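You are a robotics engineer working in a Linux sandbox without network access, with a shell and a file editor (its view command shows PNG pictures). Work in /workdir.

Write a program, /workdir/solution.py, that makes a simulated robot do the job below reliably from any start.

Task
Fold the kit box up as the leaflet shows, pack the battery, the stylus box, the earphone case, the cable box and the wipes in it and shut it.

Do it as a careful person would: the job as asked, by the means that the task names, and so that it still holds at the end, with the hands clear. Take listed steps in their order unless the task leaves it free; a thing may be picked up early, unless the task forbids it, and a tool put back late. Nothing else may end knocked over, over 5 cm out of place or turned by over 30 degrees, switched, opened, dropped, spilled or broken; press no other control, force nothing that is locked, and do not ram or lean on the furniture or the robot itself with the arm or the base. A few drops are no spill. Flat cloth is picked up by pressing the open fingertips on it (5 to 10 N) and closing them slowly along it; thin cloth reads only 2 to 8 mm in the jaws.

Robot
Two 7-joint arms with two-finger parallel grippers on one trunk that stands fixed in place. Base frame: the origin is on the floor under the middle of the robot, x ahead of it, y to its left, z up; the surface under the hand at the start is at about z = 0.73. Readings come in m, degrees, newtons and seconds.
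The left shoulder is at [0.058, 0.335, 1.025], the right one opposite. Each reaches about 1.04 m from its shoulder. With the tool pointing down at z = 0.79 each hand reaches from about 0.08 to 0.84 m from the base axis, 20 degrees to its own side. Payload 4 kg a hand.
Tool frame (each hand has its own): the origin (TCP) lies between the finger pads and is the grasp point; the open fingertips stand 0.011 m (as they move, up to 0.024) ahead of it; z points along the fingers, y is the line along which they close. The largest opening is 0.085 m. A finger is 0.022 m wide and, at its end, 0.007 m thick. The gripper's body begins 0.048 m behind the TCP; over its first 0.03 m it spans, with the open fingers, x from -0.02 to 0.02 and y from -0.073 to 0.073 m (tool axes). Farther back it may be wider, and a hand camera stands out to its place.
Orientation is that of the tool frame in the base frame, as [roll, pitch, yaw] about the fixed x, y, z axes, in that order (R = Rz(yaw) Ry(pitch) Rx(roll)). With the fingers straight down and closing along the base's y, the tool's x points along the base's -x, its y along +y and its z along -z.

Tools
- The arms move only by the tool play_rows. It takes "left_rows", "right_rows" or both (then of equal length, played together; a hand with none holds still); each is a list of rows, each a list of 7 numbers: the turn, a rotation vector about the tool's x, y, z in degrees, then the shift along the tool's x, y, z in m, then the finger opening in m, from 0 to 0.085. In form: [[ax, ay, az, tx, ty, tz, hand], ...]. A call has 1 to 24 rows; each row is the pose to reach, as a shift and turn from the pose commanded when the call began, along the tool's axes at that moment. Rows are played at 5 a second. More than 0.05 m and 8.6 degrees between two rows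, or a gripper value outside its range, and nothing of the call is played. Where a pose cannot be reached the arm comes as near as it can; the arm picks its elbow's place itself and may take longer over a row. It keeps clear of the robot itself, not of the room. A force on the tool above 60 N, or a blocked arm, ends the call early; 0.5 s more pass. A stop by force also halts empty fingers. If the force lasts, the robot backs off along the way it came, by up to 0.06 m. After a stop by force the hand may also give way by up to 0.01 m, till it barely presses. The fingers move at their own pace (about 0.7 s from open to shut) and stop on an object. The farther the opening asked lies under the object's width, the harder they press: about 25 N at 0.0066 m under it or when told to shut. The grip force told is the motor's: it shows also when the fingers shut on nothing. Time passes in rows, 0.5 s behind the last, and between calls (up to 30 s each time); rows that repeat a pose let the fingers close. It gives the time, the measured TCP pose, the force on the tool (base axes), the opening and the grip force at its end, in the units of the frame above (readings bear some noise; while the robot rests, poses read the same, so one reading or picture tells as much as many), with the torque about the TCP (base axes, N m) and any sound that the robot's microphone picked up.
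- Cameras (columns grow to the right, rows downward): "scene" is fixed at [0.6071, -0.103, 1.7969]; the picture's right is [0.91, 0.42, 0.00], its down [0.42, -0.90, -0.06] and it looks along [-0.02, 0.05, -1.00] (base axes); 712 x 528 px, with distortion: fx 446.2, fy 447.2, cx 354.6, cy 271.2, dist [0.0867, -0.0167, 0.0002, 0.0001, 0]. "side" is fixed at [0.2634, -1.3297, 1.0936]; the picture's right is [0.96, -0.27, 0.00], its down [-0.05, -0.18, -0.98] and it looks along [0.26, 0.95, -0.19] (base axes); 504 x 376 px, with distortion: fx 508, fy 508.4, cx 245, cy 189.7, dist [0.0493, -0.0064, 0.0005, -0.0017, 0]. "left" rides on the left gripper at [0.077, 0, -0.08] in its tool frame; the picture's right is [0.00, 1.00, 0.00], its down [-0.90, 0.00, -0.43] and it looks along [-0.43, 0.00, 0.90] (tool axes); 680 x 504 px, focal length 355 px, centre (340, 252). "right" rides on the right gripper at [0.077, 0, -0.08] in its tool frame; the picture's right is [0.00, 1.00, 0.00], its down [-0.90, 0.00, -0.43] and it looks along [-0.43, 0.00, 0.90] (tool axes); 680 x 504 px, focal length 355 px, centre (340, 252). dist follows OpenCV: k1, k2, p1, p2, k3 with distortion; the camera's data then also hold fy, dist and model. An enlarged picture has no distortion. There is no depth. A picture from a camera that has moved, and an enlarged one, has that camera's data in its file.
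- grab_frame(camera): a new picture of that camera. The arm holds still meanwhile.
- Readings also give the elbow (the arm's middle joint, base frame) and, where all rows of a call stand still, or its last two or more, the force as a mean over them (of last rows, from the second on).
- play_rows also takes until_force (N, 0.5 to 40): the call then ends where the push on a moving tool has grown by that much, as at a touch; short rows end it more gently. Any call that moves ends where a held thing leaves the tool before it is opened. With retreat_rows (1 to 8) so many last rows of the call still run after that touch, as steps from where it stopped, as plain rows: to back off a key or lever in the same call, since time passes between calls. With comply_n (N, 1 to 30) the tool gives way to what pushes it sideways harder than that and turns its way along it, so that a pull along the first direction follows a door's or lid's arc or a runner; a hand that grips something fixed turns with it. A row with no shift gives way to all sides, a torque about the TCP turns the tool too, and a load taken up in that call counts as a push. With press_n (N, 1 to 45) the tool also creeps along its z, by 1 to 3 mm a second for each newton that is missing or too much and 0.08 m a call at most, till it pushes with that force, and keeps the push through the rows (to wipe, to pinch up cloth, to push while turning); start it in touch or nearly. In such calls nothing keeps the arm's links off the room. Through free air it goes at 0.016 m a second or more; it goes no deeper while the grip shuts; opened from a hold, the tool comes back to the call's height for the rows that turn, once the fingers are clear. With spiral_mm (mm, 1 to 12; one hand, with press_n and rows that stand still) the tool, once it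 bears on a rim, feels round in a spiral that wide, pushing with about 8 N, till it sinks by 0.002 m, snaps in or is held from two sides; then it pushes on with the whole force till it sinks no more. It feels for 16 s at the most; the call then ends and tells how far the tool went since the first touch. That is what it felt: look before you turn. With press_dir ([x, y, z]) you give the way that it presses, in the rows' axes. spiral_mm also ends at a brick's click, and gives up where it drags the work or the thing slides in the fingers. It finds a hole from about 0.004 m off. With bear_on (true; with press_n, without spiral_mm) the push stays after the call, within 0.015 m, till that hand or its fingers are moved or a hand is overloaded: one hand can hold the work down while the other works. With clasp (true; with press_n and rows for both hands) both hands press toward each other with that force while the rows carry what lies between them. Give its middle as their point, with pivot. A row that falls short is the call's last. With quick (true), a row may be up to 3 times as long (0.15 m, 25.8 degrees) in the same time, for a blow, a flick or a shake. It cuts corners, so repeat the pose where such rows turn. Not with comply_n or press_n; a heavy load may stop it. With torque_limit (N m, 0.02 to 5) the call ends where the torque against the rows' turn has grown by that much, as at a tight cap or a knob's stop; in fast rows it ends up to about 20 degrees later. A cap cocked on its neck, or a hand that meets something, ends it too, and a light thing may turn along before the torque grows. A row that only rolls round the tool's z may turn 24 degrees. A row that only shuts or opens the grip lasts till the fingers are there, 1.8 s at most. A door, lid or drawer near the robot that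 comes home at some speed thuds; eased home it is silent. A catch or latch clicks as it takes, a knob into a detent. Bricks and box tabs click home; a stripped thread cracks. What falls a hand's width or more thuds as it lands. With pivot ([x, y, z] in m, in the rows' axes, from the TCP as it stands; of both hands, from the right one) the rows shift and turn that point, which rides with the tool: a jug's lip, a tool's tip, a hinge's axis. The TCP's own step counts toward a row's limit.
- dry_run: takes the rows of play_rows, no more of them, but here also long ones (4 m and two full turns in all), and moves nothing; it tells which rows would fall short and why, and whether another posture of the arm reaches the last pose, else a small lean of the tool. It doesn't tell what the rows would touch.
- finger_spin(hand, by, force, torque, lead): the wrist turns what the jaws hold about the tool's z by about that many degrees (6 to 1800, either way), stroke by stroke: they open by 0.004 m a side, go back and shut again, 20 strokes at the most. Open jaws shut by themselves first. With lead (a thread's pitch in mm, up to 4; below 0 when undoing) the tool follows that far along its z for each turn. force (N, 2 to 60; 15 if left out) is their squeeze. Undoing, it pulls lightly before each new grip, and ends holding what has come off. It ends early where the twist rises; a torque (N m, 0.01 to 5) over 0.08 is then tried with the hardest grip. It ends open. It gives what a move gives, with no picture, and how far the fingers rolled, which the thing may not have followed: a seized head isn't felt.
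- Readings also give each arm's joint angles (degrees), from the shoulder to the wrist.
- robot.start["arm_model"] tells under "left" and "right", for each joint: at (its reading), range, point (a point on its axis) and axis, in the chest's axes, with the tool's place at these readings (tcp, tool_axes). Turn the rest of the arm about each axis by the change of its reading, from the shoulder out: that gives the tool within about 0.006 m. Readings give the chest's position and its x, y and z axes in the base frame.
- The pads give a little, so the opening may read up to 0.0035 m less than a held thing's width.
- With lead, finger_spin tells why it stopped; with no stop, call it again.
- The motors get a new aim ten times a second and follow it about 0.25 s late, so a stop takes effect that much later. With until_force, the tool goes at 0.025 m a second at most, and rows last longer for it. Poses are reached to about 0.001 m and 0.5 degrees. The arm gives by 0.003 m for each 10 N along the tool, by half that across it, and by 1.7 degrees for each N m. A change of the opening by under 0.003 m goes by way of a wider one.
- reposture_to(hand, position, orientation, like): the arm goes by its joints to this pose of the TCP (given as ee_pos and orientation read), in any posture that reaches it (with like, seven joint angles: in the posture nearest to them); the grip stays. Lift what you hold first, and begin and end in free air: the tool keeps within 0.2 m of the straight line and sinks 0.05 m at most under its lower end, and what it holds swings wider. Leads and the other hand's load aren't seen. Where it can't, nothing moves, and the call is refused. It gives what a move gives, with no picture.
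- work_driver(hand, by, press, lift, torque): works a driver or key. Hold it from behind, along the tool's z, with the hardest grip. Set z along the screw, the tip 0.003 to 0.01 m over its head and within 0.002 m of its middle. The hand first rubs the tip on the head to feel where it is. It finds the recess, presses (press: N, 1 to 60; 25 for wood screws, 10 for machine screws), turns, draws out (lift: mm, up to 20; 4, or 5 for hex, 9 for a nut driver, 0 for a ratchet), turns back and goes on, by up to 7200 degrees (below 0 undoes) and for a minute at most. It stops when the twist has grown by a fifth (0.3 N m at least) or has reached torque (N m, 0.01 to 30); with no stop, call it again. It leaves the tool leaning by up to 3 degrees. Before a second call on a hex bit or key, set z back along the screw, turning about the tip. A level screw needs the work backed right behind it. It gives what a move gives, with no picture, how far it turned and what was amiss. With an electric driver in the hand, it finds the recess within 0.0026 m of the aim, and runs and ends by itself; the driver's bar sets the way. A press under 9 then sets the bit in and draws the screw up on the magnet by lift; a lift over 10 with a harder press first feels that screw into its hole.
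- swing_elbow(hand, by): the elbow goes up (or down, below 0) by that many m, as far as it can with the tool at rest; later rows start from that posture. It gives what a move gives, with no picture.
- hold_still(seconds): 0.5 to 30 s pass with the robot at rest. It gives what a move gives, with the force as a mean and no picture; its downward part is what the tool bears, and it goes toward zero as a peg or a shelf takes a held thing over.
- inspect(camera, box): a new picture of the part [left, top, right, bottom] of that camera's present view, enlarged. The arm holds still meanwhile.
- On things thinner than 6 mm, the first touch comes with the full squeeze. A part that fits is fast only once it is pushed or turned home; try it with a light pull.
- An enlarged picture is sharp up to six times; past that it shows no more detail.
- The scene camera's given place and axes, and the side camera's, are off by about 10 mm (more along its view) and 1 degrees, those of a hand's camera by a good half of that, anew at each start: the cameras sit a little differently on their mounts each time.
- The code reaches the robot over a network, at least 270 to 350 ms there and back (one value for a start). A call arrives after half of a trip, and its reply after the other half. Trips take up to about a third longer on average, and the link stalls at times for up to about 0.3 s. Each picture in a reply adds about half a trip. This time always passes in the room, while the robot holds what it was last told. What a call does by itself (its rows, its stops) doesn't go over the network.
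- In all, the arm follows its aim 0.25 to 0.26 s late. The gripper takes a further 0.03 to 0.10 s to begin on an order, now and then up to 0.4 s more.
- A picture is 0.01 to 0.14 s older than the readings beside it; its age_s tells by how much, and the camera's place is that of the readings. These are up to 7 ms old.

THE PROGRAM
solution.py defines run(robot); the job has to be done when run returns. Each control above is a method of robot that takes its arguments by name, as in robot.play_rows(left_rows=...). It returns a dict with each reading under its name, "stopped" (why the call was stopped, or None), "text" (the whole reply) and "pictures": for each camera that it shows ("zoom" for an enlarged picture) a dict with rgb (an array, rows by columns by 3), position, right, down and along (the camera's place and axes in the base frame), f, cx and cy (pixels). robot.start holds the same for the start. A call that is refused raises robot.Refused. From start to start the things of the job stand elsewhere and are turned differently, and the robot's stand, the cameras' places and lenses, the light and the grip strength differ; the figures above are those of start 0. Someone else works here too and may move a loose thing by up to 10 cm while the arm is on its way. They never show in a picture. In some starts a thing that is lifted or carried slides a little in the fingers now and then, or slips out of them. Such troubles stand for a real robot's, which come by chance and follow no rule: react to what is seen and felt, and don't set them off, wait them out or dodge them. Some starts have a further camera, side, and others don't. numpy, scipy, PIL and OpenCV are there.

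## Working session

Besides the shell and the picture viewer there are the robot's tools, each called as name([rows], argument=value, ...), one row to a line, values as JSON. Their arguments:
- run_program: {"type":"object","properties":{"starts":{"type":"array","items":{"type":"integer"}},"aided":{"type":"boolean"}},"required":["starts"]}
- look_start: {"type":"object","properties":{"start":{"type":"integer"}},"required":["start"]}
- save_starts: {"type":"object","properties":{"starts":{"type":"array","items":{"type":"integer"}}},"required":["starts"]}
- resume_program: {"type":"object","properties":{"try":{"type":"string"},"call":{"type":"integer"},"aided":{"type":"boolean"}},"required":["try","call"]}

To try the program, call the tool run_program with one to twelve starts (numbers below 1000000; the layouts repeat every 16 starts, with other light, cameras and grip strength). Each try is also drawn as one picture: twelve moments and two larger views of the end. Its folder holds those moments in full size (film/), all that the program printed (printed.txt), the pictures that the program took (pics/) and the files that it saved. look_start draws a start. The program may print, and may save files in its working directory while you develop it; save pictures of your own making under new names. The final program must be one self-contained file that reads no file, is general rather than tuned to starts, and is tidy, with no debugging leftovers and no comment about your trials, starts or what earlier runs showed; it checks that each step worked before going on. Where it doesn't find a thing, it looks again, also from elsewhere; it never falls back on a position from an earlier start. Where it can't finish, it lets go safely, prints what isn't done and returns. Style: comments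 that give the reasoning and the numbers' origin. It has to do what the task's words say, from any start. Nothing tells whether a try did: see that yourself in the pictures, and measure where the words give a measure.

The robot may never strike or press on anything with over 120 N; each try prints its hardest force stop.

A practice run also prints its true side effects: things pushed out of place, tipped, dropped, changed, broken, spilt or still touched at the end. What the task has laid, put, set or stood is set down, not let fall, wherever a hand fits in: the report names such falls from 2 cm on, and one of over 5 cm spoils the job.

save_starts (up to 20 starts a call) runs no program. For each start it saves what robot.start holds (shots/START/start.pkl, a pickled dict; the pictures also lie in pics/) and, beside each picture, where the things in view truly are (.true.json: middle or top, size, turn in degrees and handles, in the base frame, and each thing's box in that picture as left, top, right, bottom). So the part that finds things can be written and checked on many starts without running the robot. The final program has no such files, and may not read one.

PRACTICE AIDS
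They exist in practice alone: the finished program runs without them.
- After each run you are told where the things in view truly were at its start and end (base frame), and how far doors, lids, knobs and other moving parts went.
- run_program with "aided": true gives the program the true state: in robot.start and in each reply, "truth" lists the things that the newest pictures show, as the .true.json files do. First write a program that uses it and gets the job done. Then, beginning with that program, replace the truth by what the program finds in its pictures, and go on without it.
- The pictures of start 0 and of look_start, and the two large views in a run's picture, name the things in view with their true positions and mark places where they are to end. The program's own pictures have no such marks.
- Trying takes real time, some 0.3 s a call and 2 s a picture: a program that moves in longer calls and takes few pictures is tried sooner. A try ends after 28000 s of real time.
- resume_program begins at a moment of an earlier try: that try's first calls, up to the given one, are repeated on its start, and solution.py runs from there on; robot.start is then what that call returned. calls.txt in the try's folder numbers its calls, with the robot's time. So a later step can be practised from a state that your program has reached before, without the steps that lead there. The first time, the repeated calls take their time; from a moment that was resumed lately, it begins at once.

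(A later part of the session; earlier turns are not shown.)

```bash
cd /workdir; ls; ls *.png | head -30
```

```text
dev
pics
runs
shots
solution.py
src
start0
tmp.png
tmp.png
```

```bash
cd /workdir; cat > dev/quiet.py <<'E'
def see(*a, **k): pass
E
dev/mk quiet; cp -r src dev/src_ctx8a
```

```text
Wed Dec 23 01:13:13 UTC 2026
```

run_program(starts=[208,209,210,211,214,217,218,219,220,221,222,223])

```text
start 208: the program ran to its end; ended at 560 s after 279 calls; force stops 0; side effects: none; picture: runs/043_start208/film.png
truly, at the start (base frame, m): kit box middle [0.548, -0.179, 0.731], turned -161.0 degrees; battery middle [0.438, 0.074, 0.739], turned -85.0 degrees; kit box inside top [0.548, -0.181, 0.733], turned -161.0 degrees; stylus box middle [0.464, 0.147, 0.738], turned 72.0 degrees; earphone case middle [0.611, 0.062, 0.739], turned -70.0 degrees; cable box middle [0.591, 0.156, 0.739], turned -15.0 degrees; wipes middle [0.697, 0.207, 0.738], turned 10.0 degrees; kit box front wall middle [0.516, -0.085, 0.731], turned to -0.0 degrees (shut 90.0, open 0.0); kit box right side middle [0.416, -0.224, 0.731], turned to 0.0 degrees (shut 90.0, open 0.0); kit box wall top middle [0.508, -0.061, 0.731], turned to -0.0 degrees (shut 90.0, open 0.0); grey castor wheel middle [0.433, 0.258, 0.739], turned -90.0 degrees; kit box back wall middle [0.579, -0.274, 0.731], turned to -0.0 degrees (shut 90.0, open 0.0); castor body middle [0.574, 0.318, 0.757], turned -90.0 degrees; kit box inner wall middle [0.5, -0.037, 0.731], turned to 0.0 degrees (shut 90.0, open 0.0); kit box right front ear middle [0.384, -0.127, 0.731], turned to -0.0 degrees (shut 90.0, open 0.0); grey castor wheel middle [0.433, 0.342, 0.739], turned -90.0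 degrees
truly, at the end (base frame, m): kit box middle [0.523, -0.149, 0.731], turned 180.0 degrees; battery middle [0.467, -0.184, 0.742], turned -90.0 degrees; kit box inside top [0.523, -0.151, 0.733], turned 180.0 degrees; stylus box middle [0.572, -0.188, 0.741], turned 90.0 degrees; earphone case middle [0.461, -0.128, 0.742], turned 0.0 degrees; cable box middle [0.59, -0.134, 0.742], turned 0.0 degrees; wipes middle [0.525, -0.128, 0.741], turned 0.0 degrees; kit box wall top middle [0.523, -0.076, 0.777], turned to 90.1 degrees (shut 90.0, open 0.0); kit box front wall middle [0.523, -0.072, 0.754], turned to 89.3 degrees (shut 90.0, open 0.0); kit box inner wall middle [0.523, -0.079, 0.754], turned to 89.0 degrees (shut 90.0, open 0.0); kit box lid flap middle [0.523, -0.084, 0.755], turned to 86.0 degrees (shut 90.0, open 0.0); kit box right front ear middle [0.435, -0.076, 0.754], turned to 89.6 degrees (shut 90.0, open 0.0); kit box left front ear middle [0.611, -0.076, 0.754], turned to 89.6 degrees (shut 90.0, open 0.0); kit box lid middle [0.523, -0.156, 0.775], turned to 93.7 degrees (shut 90.0, open 0.0); kit box right lid wing middle [0.413, -0.153, 0.758], turned to 95.5 degrees (shut 90.0, open 0.0); kit box back wall middle [0.523, -0.227, 0.754], turned to 87.7 degrees (shut 90.0, open 0.0)
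truly, parts that move: kit box front wall turns from 90 (shut) to 0 (open) degrees: -0 at the start, -0.1 to 91.8 on the way, 89.3 at the end; kit box right side turns from 90 (shut) to 0 (open) degrees: 0 at the start, 0 to 146.2 on the way, 89.5 at the end; kit box wall top turns from 90 (shut) to 0 (open) degrees: -0 at the start, -0.6 to 93.8 on the way, 90.1 at the end; kit box back wall turns from 90 (shut) to 0 (open) degrees: -0 at the start, -0.2 to 90.8 on the way, 87.7 at the end; kit box inner wall turns from 90 (shut) to 0 (open) degrees: 0 at the start, -0.6 to 128.5 on the way, 89 at the end; kit box right front ear turns from 90 (shut) to 0 (open) degrees: -0 at the start, -26.1 to 172 on the way, 89.6 at the end; kit box right lid wing turns from 90 (shut) to 0 (open) degrees: 0 at the start, 0 to 172 on the way, 95.5 at the end; kit box right back ear turns from 90 (shut) to 0 (open) degrees: 0 at the start, -26.1 to 172 on the way, 94.7 at the end

start 209: the program ran to its end; ended at 576 s after 285 calls; force stops 0; side effects: none; picture: runs/043_start209/film.png
truly, at the start (base frame, m): kit box middle [0.535, -0.253, 0.731], turned 165.0 degrees; battery middle [0.444, 0.028, 0.739], turned 66.0 degrees; kit box inside top [0.535, -0.254, 0.733], turned 165.0 degrees; stylus box middle [0.377, 0.149, 0.738], turned 180.0 degrees; earphone case middle [0.556, -0.009, 0.739], turned -96.0 degrees; cable box middle [0.512, 0.111, 0.739], turned -97.0 degrees; wipes middle [0.659, -0.013, 0.738], turned -2.0 degrees; castor body middle [0.574, 0.217, 0.757], turned -90.0 degrees; grey castor wheel middle [0.433, 0.158, 0.739], turned -90.0 degrees; kit box back wall middle [0.51, -0.349, 0.731], turned to -0.0 degrees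 (shut 90.0, open 0.0); body rest middle [0.58, 0.218, 0.745], turned -90.0 degrees; grey castor wheel middle [0.433, 0.242, 0.739], turned -90.0 degrees; kit box left back ear middle [0.644, -0.383, 0.731], turned to 0.0 degrees (shut 90.0, open 0.0); kit box lid middle [0.486, -0.439, 0.731], turned to 0.0 degrees (shut 90.0, open 0.0); kit box left side middle [0.67, -0.288, 0.731], turned to 0.0 degrees (shut 90.0, open 0.0); castor stem middle [0.433, 0.315, 0.758], turned -90.0 degrees
truly, at the end (base frame, m): kit box middle [0.522, -0.216, 0.731], turned -179.0 degrees; battery middle [0.468, -0.251, 0.742], turned 91.0 degrees; kit box inside top [0.522, -0.218, 0.733], turned -179.0 degrees; stylus box middle [0.57, -0.257, 0.741], turned 91.0 degrees; earphone case middle [0.459, -0.195, 0.742], turned -179.0 degrees; cable box middle [0.584, -0.202, 0.742], turned -179.0 degrees; wipes middle [0.521, -0.193, 0.741], turned 1.0 degrees; kit box wall top middle [0.521, -0.143, 0.777], turned to 88.0 degrees (shut 90.0, open 0.0); kit box front wall middle [0.521, -0.14, 0.754], turned to 89.3 degrees (shut 90.0, open 0.0); kit box inner wall middle [0.521, -0.147, 0.755], turned to 91.1 degrees (shut 90.0, open 0.0); kit box lid flap middle [0.521, -0.151, 0.752], turned to 85.9 degrees (shut 90.0, open 0.0); kit box right front ear middle [0.433, -0.144, 0.754], turned to 89.6 degrees (shut 90.0, open 0.0); kit box left front ear middle [0.609, -0.142, 0.754], turned to 89.6 degrees (shut 90.0, open 0.0); kit box lid middle [0.522, -0.223, 0.773], turned to 94.0 degrees (shut 90.0, open 0.0); kit box right lid wing middle [0.412, -0.222, 0.756], turned to 95.8 degrees (shut 90.0, open 0.0); kit box right side middle [0.405, -0.218, 0.754], turned to 89.7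 degrees (shut 90.0, open 0.0)
truly, parts that move: kit box back wall turns from 90 (shut) to 0 (open) degrees: -0 at the start, -0.1 to 90.9 on the way, 88.6 at the end; kit box left back ear turns from 90 (shut) to 0 (open) degrees: 0 at the start, -26.6 to 172 on the way, 91.6 at the end; kit box lid turns from 90 (shut) to 0 (open) degrees: 0 at the start, -2.4 to 94 on the way, 94 at the end; kit box left side turns from 90 (shut) to 0 (open) degrees: 0 at the start, 0 to 146.5 on the way, 89.1 at the end; kit box right lid wing turns from 90 (shut) to 0 (open) degrees: 0 at the start, 0 to 172 on the way, 95.8 at the end; kit box right back ear turns from 90 (shut) to 0 (open) degrees: 0 at the start, -27.3 to 172 on the way, 93.3 at the end; kit box lid flap turns from 90 (shut) to 0 (open) degrees: 0 at the start, 0 to 121.9 on the way, 85.9 at the end; kit box inner wall turns from 90 (shut) to 0 (open) degrees: 0 at the start, -3.6 to 128.6 on the way, 91.1 at the end

start 210: the program ran to its end; ended at 224 s after 98 calls; force stops 0; side effects: kit box is still touched; kit box front is still touched; kit box inner is still touched; picture: runs/043_start210/film.png
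truly, at the start (base frame, m): kit box middle [0.407, -0.14, 0.731], turned -155.0 degrees; battery middle [0.31, 0.117, 0.739], turned -88.0 degrees; kit box inside top [0.408, -0.142, 0.733], turned -155.0 degrees; stylus box middle [0.223, 0.148, 0.738], turned -166.0 degrees; earphone case middle [0.438, 0.104, 0.739], turned -79.0 degrees; cable box middle [0.442, 0.207, 0.739], turned 49.0 degrees; wipes middle [0.531, 0.131, 0.738], turned -159.0 degrees; castor body middle [0.424, 0.367, 0.757], turned -90.0 degrees; kit box left back ear middle [0.575, -0.171, 0.731], turned to 0.0 degrees (shut 90.0, open 0.0); kit box back wall middle [0.449, -0.23, 0.731], turned to 0.0 degrees (shut 90.0, open 0.0); body rest middle [0.43, 0.368, 0.745], turned -90.0 degrees; kit box left side middle [0.533, -0.082, 0.731], turned to 0.0 degrees (shut 90.0, open 0.0); kit box left lid wing middle [0.607, -0.264, 0.731], turned to 0.0 degrees (shut 90.0, open 0.0); kit box lid middle [0.488, -0.316, 0.731], turned to 0.0 degrees (shut 90.0, open 0.0); leaflet middle [0.712, 0.032, 0.863], turned -89.0 degrees; kit box front wall middle [0.365, -0.05, 0.731], turned to -0.0 degrees (shut 90.0, open 0.0)
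truly, at the end (base frame, m): kit box middle [0.356, -0.14, 0.772], turned -153.0 degrees; battery middle [0.31, 0.117, 0.739], turned -88.0 degrees; kit box inside top [0.357, -0.142, 0.773], turned -153.0 degrees; stylus box middle [0.223, 0.148, 0.738], turned -166.0 degrees; earphone case middle [0.438, 0.104, 0.739], turned -79.0 degrees; cable box middle [0.442, 0.207, 0.739], turned 49.0 degrees; wipes middle [0.531, 0.131, 0.738], turned -159.0 degrees; kit box left front ear middle [0.404, -0.033, 0.765], turned to 89.5 degrees (shut 90.0, open 0.0); kit box right front ear middle [0.254, -0.11, 0.822], turned to 89.5 degrees (shut 90.0, open 0.0); kit box wall top middle [0.335, -0.066, 0.816], turned to 43.8 degrees (shut 90.0, open 0.0); kit box inner wall middle [0.335, -0.079, 0.799], turned to 113.4 degrees (shut 90.0, open 0.0); kit box front wall middle [0.327, -0.068, 0.792], turned to 89.1 degrees (shut 90.0, open 0.0); kit box left side middle [0.461, -0.086, 0.755], turned to 87.3 degrees (shut 90.0, open 0.0); kit box right side middle [0.263, -0.187, 0.831], turned to 87.3 degrees (shut 90.0, open 0.0); kit box left back ear middle [0.473, -0.161, 0.765], turned to 93.0 degrees (shut 90.0, open 0.0); kit box right back ear middle [0.316, -0.237, 0.825], turned to 100.4 degrees (shut 90.0, open 0.0)
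truly, parts that move: kit box left back ear turns from 90 (shut) to 0 (open) degrees: 0 at the start, -27.7 to 172 on the way, 93 at the end; kit box back wall turns from 90 (shut) to 0 (open) degrees: 0 at the start, 0 to 1.8 on the way, 0.3 at the end; kit box left side turns from 90 (shut) to 0 (open) degrees: 0 at the start, 0 to 147 on the way, 87.3 at the end; kit box left lid wing turns from 90 (shut) to 0 (open) degrees: 0 at the start, 0 to 0.1 on the way, 0.1 at the end; kit box lid turns from 90 (shut) to 0 (open) degrees: 0 at the start, -0.3 to 0 on the way, -0.3 at the end; kit box front wall turns from 90 (shut) to 0 (open) degrees: -0 at the start, -0.1 to 92.8 on the way, 89.1 at the end; kit box right lid wing turns from 90 (shut) to 0 (open) degrees: 0 at the start, 0 to 0 on the way, 0 at the end; kit box lid flap turns from 90 (shut) to 0 (open) degrees: 0 at the start, 0 to 0 on the way, 0 at the end

start 211: the program ran to its end; ended at 762 s after 411 calls; force stops 0; side effects: none; picture: runs/043_start211/film.png
truly, at the start (base frame, m): kit box middle [0.402, -0.209, 0.731], turned -166.0 degrees; battery middle [0.549, 0.173, 0.739], turned -103.0 degrees; kit box inside top [0.403, -0.211, 0.733], turned -166.0 degrees; stylus box middle [0.253, 0.014, 0.738], turned -166.0 degrees; earphone case middle [0.331, 0.02, 0.739], turned 11.0 degrees; cable box middle [0.418, 0.169, 0.739], turned -90.0 degrees; wipes middle [0.529, 0.039, 0.738], turned 27.0 degrees; castor body middle [0.424, 0.268, 0.757], turned -90.0 degrees; body rest middle [0.43, 0.268, 0.745], turned -90.0 degrees; kit box left side middle [0.537, -0.175, 0.731], turned to 0.0 degrees (shut 90.0, open 0.0); leaflet middle [0.715, -0.159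, 0.863], turned -93.0 degrees; kit box left back ear middle [0.561, -0.271, 0.731], turned to 0.0 degrees (shut 90.0, open 0.0); kit box back wall middle [0.426, -0.306, 0.731], turned to -0.0 degrees (shut 90.0, open 0.0); kit box left front ear middle [0.512, -0.077, 0.731], turned to -0.0 degrees (shut 90.0, open 0.0); grey castor wheel middle [0.283, 0.208, 0.739], turned -90.0 degrees; kit box front wall middle [0.378, -0.113, 0.731], turned to -0.0 degrees (shut 90.0, open 0.0)
truly, at the end (base frame, m): kit box middle [0.444, -0.191, 0.731], turned -178.0 degrees; battery middle [0.389, -0.208, 0.742], turned -103.0 degrees; kit box inside top [0.444, -0.192, 0.733], turned -178.0 degrees; stylus box middle [0.463, -0.229, 0.753], turned -85.0 degrees; earphone case middle [0.387, -0.157, 0.742], turned -11.0 degrees; cable box middle [0.511, -0.16, 0.742], turned -175.0 degrees; wipes middle [0.449, -0.166, 0.741], turned 1.0 degrees; kit box lid flap middle [0.45, -0.329, 0.887], turned to 62.4 degrees (shut 90.0, open 0.0); kit box right lid wing middle [0.339, -0.316, 0.812], turned to 95.5 degrees (shut 90.0, open 0.0); kit box lid middle [0.45, -0.328, 0.806], turned to 71.8 degrees (shut 90.0, open 0.0); castor axle middle [0.301, 0.446, 0.771], turned -90.0 degrees; castor axle middle [0.301, 0.494, 0.771], turned -90.0 degrees; castor stem middle [0.283, 0.365, 0.758], turned -90.0 degrees; kit box left lid wing middle [0.56, -0.307, 0.812], turned to 96.1 degrees (shut 90.0, open 0.0); brake disc middle [0.267, 0.408, 0.752], turned -90.0 degrees; hub cap middle [0.261, 0.45, 0.748], turned -90.0 degrees
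truly, parts that move: kit box left side turns from 90 (shut) to 0 (open) degrees: 0 at the start, 0 to 147.7 on the way, 89.2 at the end; kit box left back ear turns from 90 (shut) to 0 (open) degrees: 0 at the start, -29.4 to 172 on the way, 84.6 at the end; kit box back wall turns from 90 (shut) to 0 (open) degrees: -0 at the start, -0.3 to 41.4 on the way, 5.5 at the end; kit box left front ear turns from 90 (shut) to 0 (open) degrees: -0 at the start, -29.5 to 172 on the way, 89.6 at the end; kit box front wall turns from 90 (shut) to 0 (open) degrees: -0 at the start, -0.1 to 91.5 on the way, 89.4 at the end; kit box lid turns from 90 (shut) to 0 (open) degrees: 0 at the start, -2.5 to 129 on the way, 71.8 at the end; kit box right lid wing turns from 90 (shut) to 0 (open) degrees: 0 at the start, 0 to 172 on the way, 95.5 at the end; kit box lid flap turns from 90 (shut) to 0 (open) degrees: 0 at the start, 0 to 117.6 on the way, 62.4 at the end

start 214: the program ran to its end; ended at 577 s after 291 calls; force stops 0; side effects: none; picture: runs/043_start214/film.png
truly, at the start (base frame, m): kit box middle [0.478, -0.038, 0.731], turned 174.0 degrees; battery middle [0.391, 0.168, 0.739], turned -89.0 degrees; kit box inside top [0.478, -0.039, 0.733], turned 174.0 degrees; stylus box middle [0.393, 0.27, 0.738], turned -86.0 degrees; earphone case middle [0.516, 0.198, 0.739], turned -140.0 degrees; cable box middle [0.5, 0.298, 0.739], turned 143.0 degrees; wipes middle [0.6, 0.227, 0.738], turned -164.0 degrees; kit box back wall middle [0.469, -0.137, 0.731], turned to -0.0 degrees (shut 90.0, open 0.0); kit box left side middle [0.617, -0.051, 0.731], turned to 0.0 degrees (shut 90.0, open 0.0); kit box left back ear middle [0.607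, -0.149, 0.731], turned to 0.0 degrees (shut 90.0, open 0.0); castor body middle [0.524, 0.417, 0.757], turned -90.0 degrees; kit box lid middle [0.459, -0.23, 0.731], turned to 0.0 degrees (shut 90.0, open 0.0); kit box front wall middle [0.488, 0.061, 0.731], turned to -0.0 degrees (shut 90.0, open 0.0); body rest middle [0.53, 0.418, 0.745], turned -90.0 degrees; kit box left lid wing middle [0.588, -0.245, 0.731], turned to 0.0 degrees (shut 90.0, open 0.0); kit box left front ear middle [0.627, 0.05, 0.731], turned to -0.0 degrees (shut 90.0, open 0.0)
truly, at the end (base frame, m): kit box middle [0.481, 0.007, 0.731], turned -179.0 degrees; battery middle [0.429, -0.026, 0.742], turned -89.0 degrees; kit box inside top [0.481, 0.005, 0.733], turned -179.0 degrees; stylus box middle [0.53, -0.034, 0.741], turned -89.0 degrees; earphone case middle [0.419, 0.03, 0.742], turned -179.0 degrees; cable box middle [0.544, 0.024, 0.742], turned -179.0 degrees; wipes middle [0.481, 0.03, 0.741], turned -179.0 degrees; kit box wall top middle [0.48, 0.08, 0.777], turned to 90.0 degrees (shut 90.0, open 0.0); kit box front wall middle [0.48, 0.084, 0.754], turned to 89.4 degrees (shut 90.0, open 0.0); kit box lid flap middle [0.48, 0.072, 0.759], turned to 87.0 degrees (shut 90.0, open 0.0); kit box inner wall middle [0.48, 0.077, 0.754], turned to 89.1 degrees (shut 90.0, open 0.0); kit box left front ear middle [0.568, 0.081, 0.754], turned to 89.6 degrees (shut 90.0, open 0.0); kit box right front ear middle [0.392, 0.079, 0.753], turned to 89.6 degrees (shut 90.0, open 0.0); kit box lid middle [0.481, 0.0, 0.777], turned to 92.5 degrees (shut 90.0, open 0.0); kit box left lid wing middle [0.591, 0.004, 0.76], turned to 95.8 degrees (shut 90.0, open 0.0); kit box right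 lid wing middle [0.37, 0.001, 0.76], turned to 96.2 degrees (shut 90.0, open 0.0)
truly, parts that move: kit box back wall turns from 90 (shut) to 0 (open) degrees: -0 at the start, -0.2 to 90.7 on the way, 87.3 at the end; kit box left side turns from 90 (shut) to 0 (open) degrees: 0 at the start, 0 to 144.6 on the way, 89.5 at the end; kit box left back ear turns from 90 (shut) to 0 (open) degrees: 0 at the start, -21.3 to 172 on the way, 91 at the end; kit box lid turns from 90 (shut) to 0 (open) degrees: 0 at the start, -2.6 to 92.5 on the way, 92.5 at the end; kit box front wall turns from 90 (shut) to 0 (open) degrees: -0 at the start, -0.1 to 92.4 on the way, 89.4 at the end; kit box left lid wing turns from 90 (shut) to 0 (open) degrees: 0 at the start, 0 to 172 on the way, 95.8 at the end; kit box left front ear turns from 90 (shut) to 0 (open) degrees: -0 at the start, -21.3 to 172 on the way, 89.6 at the end; kit box lid flap turns from 90 (shut) to 0 (open) degrees: 0 at the start, 0 to 122.8 on the way, 87 at the end

start 217: the program ran to its end; ended at 586 s after 287 calls; force stops 0; side effects: none; picture: runs/043_start217/film.png
truly, at the start (base frame, m): kit box middle [0.531, -0.107, 0.731], turned 176.0 degrees; battery middle [0.468, 0.135, 0.739], turned -92.0 degrees; kit box inside top [0.531, -0.109, 0.733], turned 176.0 degrees; stylus box middle [0.417, 0.204, 0.738], turned -93.0 degrees; earphone case middle [0.603, 0.153, 0.739], turned -146.0 degrees; cable box middle [0.536, 0.283, 0.739], turned -73.0 degrees; wipes middle [0.727, 0.13, 0.738], turned 111.0 degrees; grey castor wheel middle [0.433, 0.308, 0.739], turned -90.0 degrees; castor body middle [0.574, 0.368, 0.757], turned -90.0 degrees; kit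 box back wall middle [0.524, -0.206, 0.731], turned to -0.0 degrees (shut 90.0, open 0.0); grey castor wheel middle [0.433, 0.392, 0.739], turned -90.0 degrees; body rest middle [0.58, 0.368, 0.745], turned -90.0 degrees; kit box lid middle [0.518, -0.3, 0.731], turned to 0.0 degrees (shut 90.0, open 0.0); kit box right back ear middle [0.385, -0.196, 0.731], turned to 0.0 degrees (shut 90.0, open 0.0); castor stem middle [0.433, 0.465, 0.758], turned -90.0 degrees; kit box right side middle [0.392, -0.098, 0.731], turned to 0.0 degrees (shut 90.0, open 0.0)
truly, at the end (base frame, m): kit box middle [0.525, -0.058, 0.731], turned -178.0 degrees; battery middle [0.472, -0.093, 0.742], turned -88.0 degrees; kit box inside top [0.525, -0.06, 0.733], turned -178.0 degrees; stylus box middle [0.576, -0.099, 0.741], turned -89.0 degrees; earphone case middle [0.462, -0.036, 0.742], turned -178.0 degrees; cable box middle [0.588, -0.043, 0.742], turned 2.0 degrees; wipes middle [0.525, -0.036, 0.741], turned -178.0 degrees; kit box wall top middle [0.523, 0.015, 0.777], turned to 89.7 degrees (shut 90.0, open 0.0); kit box front wall middle [0.523, 0.019, 0.754], turned to 89.3 degrees (shut 90.0, open 0.0); kit box inner wall middle [0.523, 0.012, 0.755], turned to 89.4 degrees (shut 90.0, open 0.0); kit box lid flap middle [0.523, 0.008, 0.752], turned to 85.8 degrees (shut 90.0, open 0.0); kit box right front ear middle [0.435, 0.013, 0.754], turned to 89.6 degrees (shut 90.0, open 0.0); kit box left front ear middle [0.611, 0.018, 0.754], turned to 89.6 degrees (shut 90.0, open 0.0); kit box lid middle [0.525, -0.064, 0.773], turned to 94.1 degrees (shut 90.0, open 0.0); kit box back wall middle [0.527, -0.135, 0.754], turned to 88.6 degrees (shut 90.0, open 0.0);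 kit box right lid wing middle [0.415, -0.065, 0.756], turned to 95.8 degrees (shut 90.0, open 0.0)
truly, parts that move: kit box back wall turns from 90 (shut) to 0 (open) degrees: -0 at the start, -0.2 to 90.9 on the way, 88.6 at the end; kit box lid turns from 90 (shut) to 0 (open) degrees: 0 at the start, -2.5 to 94.1 on the way, 94.1 at the end; kit box right back ear turns from 90 (shut) to 0 (open) degrees: 0 at the start, -27.5 to 172 on the way, 96.9 at the end; kit box right side turns from 90 (shut) to 0 (open) degrees: 0 at the start, 0 to 146.7 on the way, 89.8 at the end; kit box lid flap turns from 90 (shut) to 0 (open) degrees: 0 at the start, 0 to 117.2 on the way, 85.8 at the end; kit box right lid wing turns from 90 (shut) to 0 (open) degrees: 0 at the start, 0 to 172 on the way, 95.8 at the end; kit box inner wall turns from 90 (shut) to 0 (open) degrees: 0 at the start, -6 to 125.3 on the way, 89.4 at the end; kit box wall top turns from 90 (shut) to 0 (open) degrees: -0 at the start, -0 to 93.7 on the way, 89.7 at the end

start 218: the program ran to its end; ended at 565 s after 277 calls; force stops 0; side effects: none; picture: runs/043_start218/film.png
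truly, at the start (base frame, m): kit box middle [0.5, -0.119, 0.731], turned -167.0 degrees; battery middle [0.378, 0.154, 0.739], turned -100.0 degrees; kit box inside top [0.5, -0.121, 0.733], turned -167.0 degrees; stylus box middle [0.375, 0.234, 0.738], turned -79.0 degrees; earphone case middle [0.476, 0.167, 0.739], turned 72.0 degrees; cable box middle [0.583, 0.276, 0.739], turned 111.0 degrees; wipes middle [0.606, 0.14, 0.738], turned -118.0 degrees; castor body middle [0.524, 0.367, 0.757], turned -90.0 degrees; body rest middle [0.53, 0.368, 0.745], turned -90.0 degrees; kit box back wall middle [0.522, -0.216, 0.731], turned to -0.0 degrees (shut 90.0, open 0.0); grey castor wheel middle [0.383, 0.308, 0.739], turned -90.0 degrees; kit box left back ear middle [0.658, -0.184, 0.731], turned to 0.0 degrees (shut 90.0, open 0.0); kit box left side middle [0.636, -0.088, 0.731], turned to 0.0 degrees (shut 90.0, open 0.0); kit box lid middle [0.543, -0.307, 0.731], turned to 0.0 degrees (shut 90.0, open 0.0); kit box front wall middle [0.478, -0.022, 0.731], turned to -0.0 degrees (shut 90.0, open 0.0); kit box right back ear middle [0.387, -0.246, 0.731], turned to 0.0 degrees (shut 90.0, open 0.0)
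truly, at the end (base frame, m): kit box middle [0.477, -0.085, 0.731], turned -180.0 degrees; battery middle [0.422, -0.121, 0.742], turned -89.0 degrees; kit box inside top [0.477, -0.087, 0.733], turned -180.0 degrees; stylus box middle [0.526, -0.128, 0.741], turned -89.0 degrees; earphone case middle [0.416, -0.063, 0.742], turned 1.0 degrees; cable box middle [0.542, -0.07, 0.742], turned -179.0 degrees; wipes middle [0.478, -0.064, 0.741], turned -179.0 degrees; kit box wall top middle [0.476, -0.012, 0.777], turned to 90.1 degrees (shut 90.0, open 0.0); kit box front wall middle [0.476, -0.009, 0.754], turned to 89.3 degrees (shut 90.0, open 0.0); kit box inner wall middle [0.476, -0.016, 0.754], turned to 89.0 degrees (shut 90.0, open 0.0); kit box lid flap middle [0.476, -0.02, 0.756], turned to 86.3 degrees (shut 90.0, open 0.0); kit box left front ear middle [0.565, -0.011, 0.754], turned to 89.6 degrees (shut 90.0, open 0.0); kit box right front ear middle [0.388, -0.013, 0.754], turned to 89.6 degrees (shut 90.0, open 0.0); kit box lid middle [0.477, -0.092, 0.775], turned to 93.4 degrees (shut 90.0, open 0.0); kit box left lid wing middle [0.587, -0.089, 0.758], turned to 96.0 degrees (shut 90.0, open 0.0); kit box back wall middle [0.477, -0.163, 0.754], turned to 87.6 degrees (shut 90.0, open 0.0)
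truly, parts that move: kit box back wall turns from 90 (shut) to 0 (open) degrees: -0 at the start, -0.2 to 90.6 on the way, 87.6 at the end; kit box left back ear turns from 90 (shut) to 0 (open) degrees: 0 at the start, -25.6 to 172 on the way, 89.9 at the end; kit box left side turns from 90 (shut) to 0 (open) degrees: 0 at the start, 0 to 146.3 on the way, 89.5 at the end; kit box lid turns from 90 (shut) to 0 (open) degrees: 0 at the start, -2.5 to 93.4 on the way, 93.4 at the end; kit box front wall turns from 90 (shut) to 0 (open) degrees: -0 at the start, -0.1 to 91.8 on the way, 89.3 at the end; kit box right back ear turns from 90 (shut) to 0 (open) degrees: 0 at the start, -28.1 to 172 on the way, 92.7 at the end; kit box right side turns from 90 (shut) to 0 (open) degrees: 0 at the start, 0 to 147.2 on the way, 89.5 at the end; kit box right lid wing turns from 90 (shut) to 0 (open) degrees: 0 at the start, 0 to 172 on the way, 95.9 at the end

start 219: the program ran to its end; ended at 591 s after 300 calls; force stops 0; side effects: none; picture: runs/043_start219/film.png
truly, at the start (base frame, m): kit box middle [0.43, -0.067, 0.731], turned -177.0 degrees; battery middle [0.271, 0.177, 0.739], turned 170.0 degrees; kit box inside top [0.43, -0.068, 0.733], turned -177.0 degrees; stylus box middle [0.353, 0.291, 0.738], turned -91.0 degrees; earphone case middle [0.413, 0.158, 0.739], turned -59.0 degrees; cable box middle [0.551, 0.323, 0.739], turned 94.0 degrees; wipes middle [0.448, 0.23, 0.738], turned -89.0 degrees; castor body middle [0.474, 0.418, 0.757], turned -90.0 degrees; body rest middle [0.48, 0.418, 0.745], turned -90.0 degrees; grey castor wheel middle [0.333, 0.358, 0.739], turned -90.0 degrees; grey castor wheel middle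 [0.333, 0.442, 0.739], turned -90.0 degrees; castor stem middle [0.333, 0.515, 0.758], turned -90.0 degrees; kit box front wall middle [0.424, 0.032, 0.731], turned to -0.0 degrees (shut 90.0, open 0.0); kit box right side middle [0.291, -0.075, 0.731], turned to 0.0 degrees (shut 90.0, open 0.0); kit box wall top middle [0.422, 0.058, 0.731], turned to -0.0 degrees (shut 90.0, open 0.0); kit box right front ear middle [0.285, 0.027, 0.731], turned to -0.0 degrees (shut 90.0, open 0.0)
truly, at the end (base frame, m): kit box middle [0.459, -0.018, 0.731], turned -180.0 degrees; battery middle [0.405, -0.051, 0.742], turned 90.0 degrees; kit box inside top [0.459, -0.02, 0.733], turned -180.0 degrees; stylus box middle [0.508, -0.061, 0.741], turned -90.0 degrees; earphone case middle [0.394, 0.003, 0.742], turned 0.0 degrees; cable box middle [0.524, -0.003, 0.742], turned 180.0 degrees; wipes middle [0.461, 0.006, 0.741], turned 0.0 degrees; kit box wall top middle [0.459, 0.055, 0.776], turned to 91.0 degrees (shut 90.0, open 0.0); kit box front wall middle [0.458, 0.059, 0.754], turned to 89.4 degrees (shut 90.0, open 0.0); kit box inner wall middle [0.459, 0.052, 0.754], turned to 88.1 degrees (shut 90.0, open 0.0); kit box lid flap middle [0.459, 0.047, 0.753], turned to 85.6 degrees (shut 90.0, open 0.0); kit box left front ear middle [0.547, 0.056, 0.754], turned to 89.6 degrees (shut 90.0, open 0.0); kit box right front ear middle [0.371, 0.055, 0.753], turned to 89.6 degrees (shut 90.0, open 0.0); kit box lid middle [0.459, -0.025, 0.774], turned to 94.1 degrees (shut 90.0, open 0.0); kit box left lid wing middle [0.569, -0.022, 0.757], turned to 95.7 degrees (shut 90.0, open 0.0); kit box right lid wing middle [0.349, -0.023, 0.757], turned to 95.8 degrees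 (shut 90.0, open 0.0)
truly, parts that move: kit box front wall turns from 90 (shut) to 0 (open) degrees: -0 at the start, -0.1 to 91.5 on the way, 89.4 at the end; kit box right side turns from 90 (shut) to 0 (open) degrees: 0 at the start, 0 to 146.9 on the way, 91.7 at the end; kit box wall top turns from 90 (shut) to 0 (open) degrees: -0 at the start, -1.1 to 93.8 on the way, 91 at the end; kit box right front ear turns from 90 (shut) to 0 (open) degrees: -0 at the start, -27.9 to 172 on the way, 89.6 at the end; kit box lid flap turns from 90 (shut) to 0 (open) degrees: 0 at the start, 0 to 117.8 on the way, 85.6 at the end; kit box lid turns from 90 (shut) to 0 (open) degrees: 0 at the start, -2.6 to 94.1 on the way, 94.1 at the end; kit box inner wall turns from 90 (shut) to 0 (open) degrees: 0 at the start, -1.2 to 126.9 on the way, 88.1 at the end; kit box right lid wing turns from 90 (shut) to 0 (open) degrees: 0 at the start, 0 to 172 on the way, 95.8 at the end

start 220: the program ran to its end; ended at 578 s after 302 calls; force stops 0; side effects: none; picture: runs/043_start220/film.png
truly, at the start (base frame, m): kit box middle [0.6, -0.242, 0.731], turned -177.0 degrees; battery middle [0.477, -0.01, 0.739], turned -114.0 degrees; kit box inside top [0.6, -0.243, 0.733], turned -177.0 degrees; stylus box middle [0.503, 0.081, 0.738], turned 108.0 degrees; earphone case middle [0.752, -0.057, 0.739], turned -101.0 degrees; cable box middle [0.63, 0.084, 0.739], turned 135.0 degrees; wipes middle [0.746, 0.072, 0.738], turned 4.0 degrees; grey castor wheel middle [0.483, 0.158, 0.739], turned -90.0 degrees; castor body middle [0.624, 0.218, 0.757], turned -90.0 degrees; grey castor wheel middle [0.483, 0.242, 0.739], turned -90.0 degrees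; body rest middle [0.63, 0.218, 0.745], turned -90.0 degrees; castor stem middle [0.483, 0.315, 0.758], turned -90.0 degrees; kit box inner wall middle [0.592, -0.091, 0.731], turned to 0.0 degrees (shut 90.0, open 0.0); kit box right side middle [0.461, -0.249, 0.731], turned to 0.0 degrees (shut 90.0, open 0.0); kit box right back ear middle [0.467, -0.348, 0.731], turned to 0.0 degrees (shut 90.0, open 0.0); kit box wall top middle [0.594, -0.117, 0.731], turned to -0.0 degrees (shut 90.0, open 0.0)
truly, at the end (base frame, m): kit box middle [0.578, -0.198, 0.731], turned -179.0 degrees; battery middle [0.511, -0.231, 0.742], turned -88.0 degrees; kit box inside top [0.578, -0.199, 0.733], turned -179.0 degrees; stylus box middle [0.503, 0.081, 0.738], turned 108.0 degrees; earphone case middle [0.752, -0.057, 0.739], turned -101.0 degrees; cable box middle [0.63, 0.084, 0.739], turned 135.0 degrees; wipes middle [0.746, 0.072, 0.738], turned 4.0 degrees; kit box right lid wing middle [0.471, -0.366, 0.813], turned to 95.5 degrees (shut 90.0, open 0.0); kit box right back ear middle [0.489, -0.272, 0.753], turned to 92.7 degrees (shut 90.0, open 0.0); kit box right side middle [0.462, -0.2, 0.754], turned to 91.7 degrees (shut 90.0, open 0.0); kit box wall top middle [0.576, -0.124, 0.777], turned to 85.6 degrees (shut 90.0, open 0.0); kit box lid middle [0.582, -0.371, 0.797], turned to -0.2 degrees (shut 90.0, open 0.0); kit box back wall middle [0.58, -0.293, 0.744], turned to 34.1 degrees (shut 90.0, open 0.0); kit box right front ear middle [0.489, -0.126, 0.753], turned to 89.6 degrees (shut 90.0, open 0.0); kit box inner wall middle [0.576, -0.128, 0.755], turned to 93.4 degrees (shut 90.0, open 0.0); kit box lid flap middle [0.583, -0.428, 0.855], turned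 to 61.1 degrees (shut 90.0, open 0.0)
truly, parts that move: kit box inner wall turns from 90 (shut) to 0 (open) degrees: 0 at the start, -0.3 to 129.6 on the way, 93.4 at the end; kit box right side turns from 90 (shut) to 0 (open) degrees: 0 at the start, 0 to 145.5 on the way, 91.7 at the end; kit box right back ear turns from 90 (shut) to 0 (open) degrees: 0 at the start, -24.1 to 172 on the way, 92.7 at the end; kit box wall top turns from 90 (shut) to 0 (open) degrees: -0 at the start, -0.3 to 87.6 on the way, 85.6 at the end; kit box right lid wing turns from 90 (shut) to 0 (open) degrees: 0 at the start, 0 to 172 on the way, 95.5 at the end; kit box lid flap turns from 90 (shut) to 0 (open) degrees: 0 at the start, 0 to 116.5 on the way, 61.1 at the end; kit box lid turns from 90 (shut) to 0 (open) degrees: 0 at the start, -2.6 to 10.2 on the way, -0.2 at the end; kit box front wall turns from 90 (shut) to 0 (open) degrees: -0 at the start, -0.1 to 92 on the way, 89.4 at the end

start 221: the program ran to its end; ended at 592 s after 282 calls; force stops 0; side effects: none; picture: runs/043_start221/film.png
truly, at the start (base frame, m): kit box middle [0.491, -0.204, 0.731], turned 177.0 degrees; battery middle [0.401, 0.024, 0.739], turned -94.0 degrees; kit box inside top [0.491, -0.206, 0.733], turned 177.0 degrees; stylus box middle [0.466, 0.118, 0.738], turned -75.0 degrees; earphone case middle [0.586, 0.058, 0.739], turned 178.0 degrees; cable box middle [0.67, 0.16, 0.739], turned 68.0 degrees; wipes middle [0.655, 0.033, 0.738], turned -154.0 degrees; castor body middle [0.574, 0.268, 0.757], turned -90.0 degrees; grey castor wheel middle [0.433, 0.208, 0.739], turned -90.0 degrees; kit box back wall middle [0.485, -0.303, 0.731], turned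 to -0.0 degrees (shut 90.0, open 0.0); body rest middle [0.58, 0.268, 0.745], turned -90.0 degrees; grey castor wheel middle [0.433, 0.292, 0.739], turned -90.0 degrees; kit box front wall middle [0.497, -0.105, 0.731], turned to -0.0 degrees (shut 90.0, open 0.0); kit box left side middle [0.63, -0.213, 0.731], turned to 0.0 degrees (shut 90.0, open 0.0); kit box wall top middle [0.499, -0.079, 0.731], turned to -0.0 degrees (shut 90.0, open 0.0); castor stem middle [0.433, 0.365, 0.758], turned -90.0 degrees
truly, at the end (base frame, m): kit box middle [0.533, -0.159, 0.731], turned -179.0 degrees; battery middle [0.481, -0.195, 0.742], turned -89.0 degrees; kit box inside top [0.533, -0.16, 0.733], turned -179.0 degrees; stylus box middle [0.58, -0.2, 0.741], turned -89.0 degrees; earphone case middle [0.468, -0.136, 0.742], turned -179.0 degrees; cable box middle [0.596, -0.144, 0.742], turned 1.0 degrees; wipes middle [0.533, -0.136, 0.741], turned -179.0 degrees; kit box wall top middle [0.531, -0.085, 0.777], turned to 79.7 degrees (shut 90.0, open 0.0); kit box front wall middle [0.531, -0.082, 0.754], turned to 89.5 degrees (shut 90.0, open 0.0); kit box inner wall middle [0.531, -0.089, 0.756], turned to 99.3 degrees (shut 90.0, open 0.0); kit box lid flap middle [0.531, -0.093, 0.752], turned to 85.8 degrees (shut 90.0, open 0.0); kit box right front ear middle [0.443, -0.087, 0.754], turned to 89.6 degrees (shut 90.0, open 0.0); kit box left front ear middle [0.619, -0.083, 0.754], turned to 89.6 degrees (shut 90.0, open 0.0); kit box lid middle [0.533, -0.165, 0.773], turned to 94.1 degrees (shut 90.0, open 0.0); kit box back wall middle [0.535, -0.236, 0.754], turned to 88.5 degrees (shut 90.0, open 0.0); kit box right lid wing middle [0.423, -0.165,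 0.756], turned to 95.4 degrees (shut 90.0, open 0.0)
truly, parts that move: kit box back wall turns from 90 (shut) to 0 (open) degrees: -0 at the start, -0.4 to 90.8 on the way, 88.5 at the end; kit box front wall turns from 90 (shut) to 0 (open) degrees: -0 at the start, -0.1 to 91.9 on the way, 89.5 at the end; kit box left side turns from 90 (shut) to 0 (open) degrees: 0 at the start, 0 to 146.5 on the way, 88.8 at the end; kit box wall top turns from 90 (shut) to 0 (open) degrees: -0 at the start, -0 to 83 on the way, 79.7 at the end; kit box right lid wing turns from 90 (shut) to 0 (open) degrees: 0 at the start, 0 to 172 on the way, 95.4 at the end; kit box lid turns from 90 (shut) to 0 (open) degrees: 0 at the start, -2.5 to 94.1 on the way, 94.1 at the end; kit box lid flap turns from 90 (shut) to 0 (open) degrees: 0 at the start, 0 to 116.7 on the way, 85.8 at the end; kit box inner wall turns from 90 (shut) to 0 (open) degrees: 0 at the start, -3.7 to 129.9 on the way, 99.3 at the end

start 222: the program ran to its end; ended at 558 s after 281 calls; force stops 0; side effects: none; picture: runs/043_start222/film.png
truly, at the start (base frame, m): kit box middle [0.559, -0.154, 0.731], turned 180.0 degrees; battery middle [0.463, 0.057, 0.739], turned -98.0 degrees; kit box inside top [0.559, -0.156, 0.733], turned 180.0 degrees; stylus box middle [0.47, 0.138, 0.738], turned 87.0 degrees; earphone case middle [0.596, 0.108, 0.739], turned -3.0 degrees; cable box middle [0.676, 0.085, 0.739], turned -88.0 degrees; wipes middle [0.719, 0.019, 0.738], turned -96.0 degrees; kit box back wall middle [0.558, -0.253, 0.731], turned to -0.0 degrees (shut 90.0, open 0.0); kit box right side middle [0.419, -0.154, 0.731], turned to 0.0 degrees (shut 90.0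, open 0.0); kit box front wall middle [0.559, -0.055, 0.731], turned to -0.0 degrees (shut 90.0, open 0.0); kit box right back ear middle [0.419, -0.253, 0.731], turned to 0.0 degrees (shut 90.0, open 0.0); kit box wall top middle [0.559, -0.029, 0.731], turned to -0.0 degrees (shut 90.0, open 0.0); kit box right front ear middle [0.42, -0.052, 0.731], turned to -0.0 degrees (shut 90.0, open 0.0); kit box inner wall middle [0.559, -0.004, 0.731], turned to 0.0 degrees (shut 90.0, open 0.0); grey castor wheel middle [0.483, 0.208, 0.739], turned -90.0 degrees; kit box left side middle [0.698, -0.154, 0.731], turned to 0.0 degrees (shut 90.0, open 0.0)
truly, at the end (base frame, m): kit box middle [0.589, -0.106, 0.731], turned -179.0 degrees; battery middle [0.535, -0.141, 0.742], turned -89.0 degrees; kit box inside top [0.59, -0.108, 0.733], turned -179.0 degrees; stylus box middle [0.642, -0.146, 0.741], turned 91.0 degrees; earphone case middle [0.528, -0.084, 0.742], turned 1.0 degrees; cable box middle [0.654, -0.09, 0.742], turned -179.0 degrees; wipes middle [0.589, -0.083, 0.741], turned -179.0 degrees; kit box wall top middle [0.588, -0.033, 0.777], turned to 86.4 degrees (shut 90.0, open 0.0); kit box front wall middle [0.588, -0.029, 0.754], turned to 89.4 degrees (shut 90.0, open 0.0); kit box inner wall middle [0.588, -0.036, 0.755], turned to 92.7 degrees (shut 90.0, open 0.0); kit box lid flap middle [0.588, -0.04, 0.752], turned to 86.5 degrees (shut 90.0, open 0.0); kit box left front ear middle [0.676, -0.031, 0.754], turned to 89.6 degrees (shut 90.0, open 0.0); kit box right front ear middle [0.5, -0.034, 0.754], turned to 89.6 degrees (shut 90.0, open 0.0); kit box lid middle [0.59, -0.112, 0.773], turned to 93.5 degrees (shut 90.0, open 0.0); kit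 box back wall middle [0.591, -0.183, 0.754], turned to 89.2 degrees (shut 90.0, open 0.0); kit box left lid wing middle [0.7, -0.108, 0.756], turned to 95.1 degrees (shut 90.0, open 0.0)
truly, parts that move: kit box back wall turns from 90 (shut) to 0 (open) degrees: -0 at the start, -0.5 to 90.8 on the way, 89.2 at the end; kit box right side turns from 90 (shut) to 0 (open) degrees: 0 at the start, 0 to 145.9 on the way, 89.1 at the end; kit box front wall turns from 90 (shut) to 0 (open) degrees: -0 at the start, -0.1 to 90.7 on the way, 89.4 at the end; kit box right back ear turns from 90 (shut) to 0 (open) degrees: 0 at the start, -25.4 to 172 on the way, 91.3 at the end; kit box wall top turns from 90 (shut) to 0 (open) degrees: -0 at the start, -0 to 90.2 on the way, 86.4 at the end; kit box right front ear turns from 90 (shut) to 0 (open) degrees: -0 at the start, -25.5 to 172 on the way, 89.6 at the end; kit box inner wall turns from 90 (shut) to 0 (open) degrees: 0 at the start, -0.9 to 126.6 on the way, 92.7 at the end; kit box left side turns from 90 (shut) to 0 (open) degrees: 0 at the start, 0 to 146.6 on the way, 89.1 at the end

start 223: the program ran to its end; ended at 545 s after 275 calls; force stops 0; side effects: none; picture: runs/043_start223/film.png
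truly, at the start (base frame, m): kit box middle [0.46, -0.09, 0.731], turned -163.0 degrees; battery middle [0.413, 0.181, 0.739], turned 10.0 degrees; kit box inside top [0.46, -0.092, 0.733], turned -163.0 degrees; stylus box middle [0.34, 0.17, 0.738], turned -162.0 degrees; earphone case middle [0.495, 0.182, 0.739], turned -103.0 degrees; cable box middle [0.587, 0.225, 0.739], turned 173.0 degrees; wipes middle [0.611, 0.129, 0.738], turned -71.0 degrees; kit box left side middle [0.593, -0.051, 0.731], turned to 0.0 degrees (shut 90.0, open 0.0); kit box left back ear middle [0.621, -0.145, 0.731], turned to 0.0 degrees (shut 90.0, open 0.0); kit box back wall middle [0.488, -0.186, 0.731], turned to -0.0 degrees (shut 90.0, open 0.0); kit box left front ear middle [0.564, 0.047, 0.731], turned to -0.0 degrees (shut 90.0, open 0.0); kit box front wall middle [0.431, 0.005, 0.731], turned to -0.0 degrees (shut 90.0, open 0.0); castor body middle [0.524, 0.367, 0.757], turned -90.0 degrees; kit box wall top middle [0.424, 0.03, 0.731], turned to -0.0 degrees (shut 90.0, open 0.0); leaflet middle [0.8, -0.069, 0.863], turned -85.0 degrees; grey castor wheel middle [0.383, 0.308, 0.739], turned -90.0 degrees
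truly, at the end (base frame, m): kit box middle [0.483, -0.058, 0.731], turned -178.0 degrees; battery middle [0.43, -0.094, 0.742], turned 92.0 degrees; kit box inside top [0.483, -0.06, 0.733], turned -178.0 degrees; stylus box middle [0.534, -0.099, 0.741], turned -88.0 degrees; earphone case middle [0.419, -0.035, 0.742], turned -178.0 degrees; cable box middle [0.547, -0.042, 0.742], turned -178.0 degrees; wipes middle [0.482, -0.031, 0.741], turned 2.0 degrees; kit box wall top middle [0.481, 0.015, 0.777], turned to 89.8 degrees (shut 90.0, open 0.0); kit box front wall middle [0.481, 0.018, 0.754], turned to 89.3 degrees (shut 90.0, open 0.0); kit box inner wall middle [0.481, 0.011, 0.755], turned to 89.3 degrees (shut 90.0, open 0.0); kit box lid flap middle [0.481, 0.007, 0.752], turned to 85.4 degrees (shut 90.0, open 0.0); kit box left front ear middle [0.569, 0.018, 0.754], turned to 89.6 degrees (shut 90.0, open 0.0); kit box right front ear middle [0.393, 0.012, 0.754], turned to 89.6 degrees (shut 90.0, open 0.0); kit box lid middle [0.483, -0.065, 0.773], turned to 94.4 degrees (shut 90.0, open 0.0); kit box left lid wing middle [0.593, -0.059, 0.756], turned to 95.9 degrees (shut 90.0, open 0.0); kit box left side middle [0.6, -0.055, 0.754], turned to 89.7 degrees (shut 90.0, open 0.0)
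truly, parts that move: kit box left side turns from 90 (shut) to 0 (open) degrees: 0 at the start, 0 to 147.8 on the way, 89.7 at the end; kit box left back ear turns from 90 (shut) to 0 (open) degrees: 0 at the start, -29.7 to 172 on the way, 92.5 at the end; kit box back wall turns from 90 (shut) to 0 (open) degrees: -0 at the start, -0.2 to 90.9 on the way, 88.3 at the end; kit box left front ear turns from 90 (shut) to 0 (open) degrees: -0 at the start, -29.8 to 172 on the way, 89.6 at the end; kit box front wall turns from 90 (shut) to 0 (open) degrees: -0 at the start, -0.1 to 92.5 on the way, 89.3 at the end; kit box wall top turns from 90 (shut) to 0 (open) degrees: -0 at the start, -0 to 93.8 on the way, 89.8 at the end; kit box right lid wing turns from 90 (shut) to 0 (open) degrees: 0 at the start, 0 to 172 on the way, 95.4 at the end; kit box lid flap turns from 90 (shut) to 0 (open) degrees: 0 at the start, 0 to 119 on the way, 85.4 at the end
```

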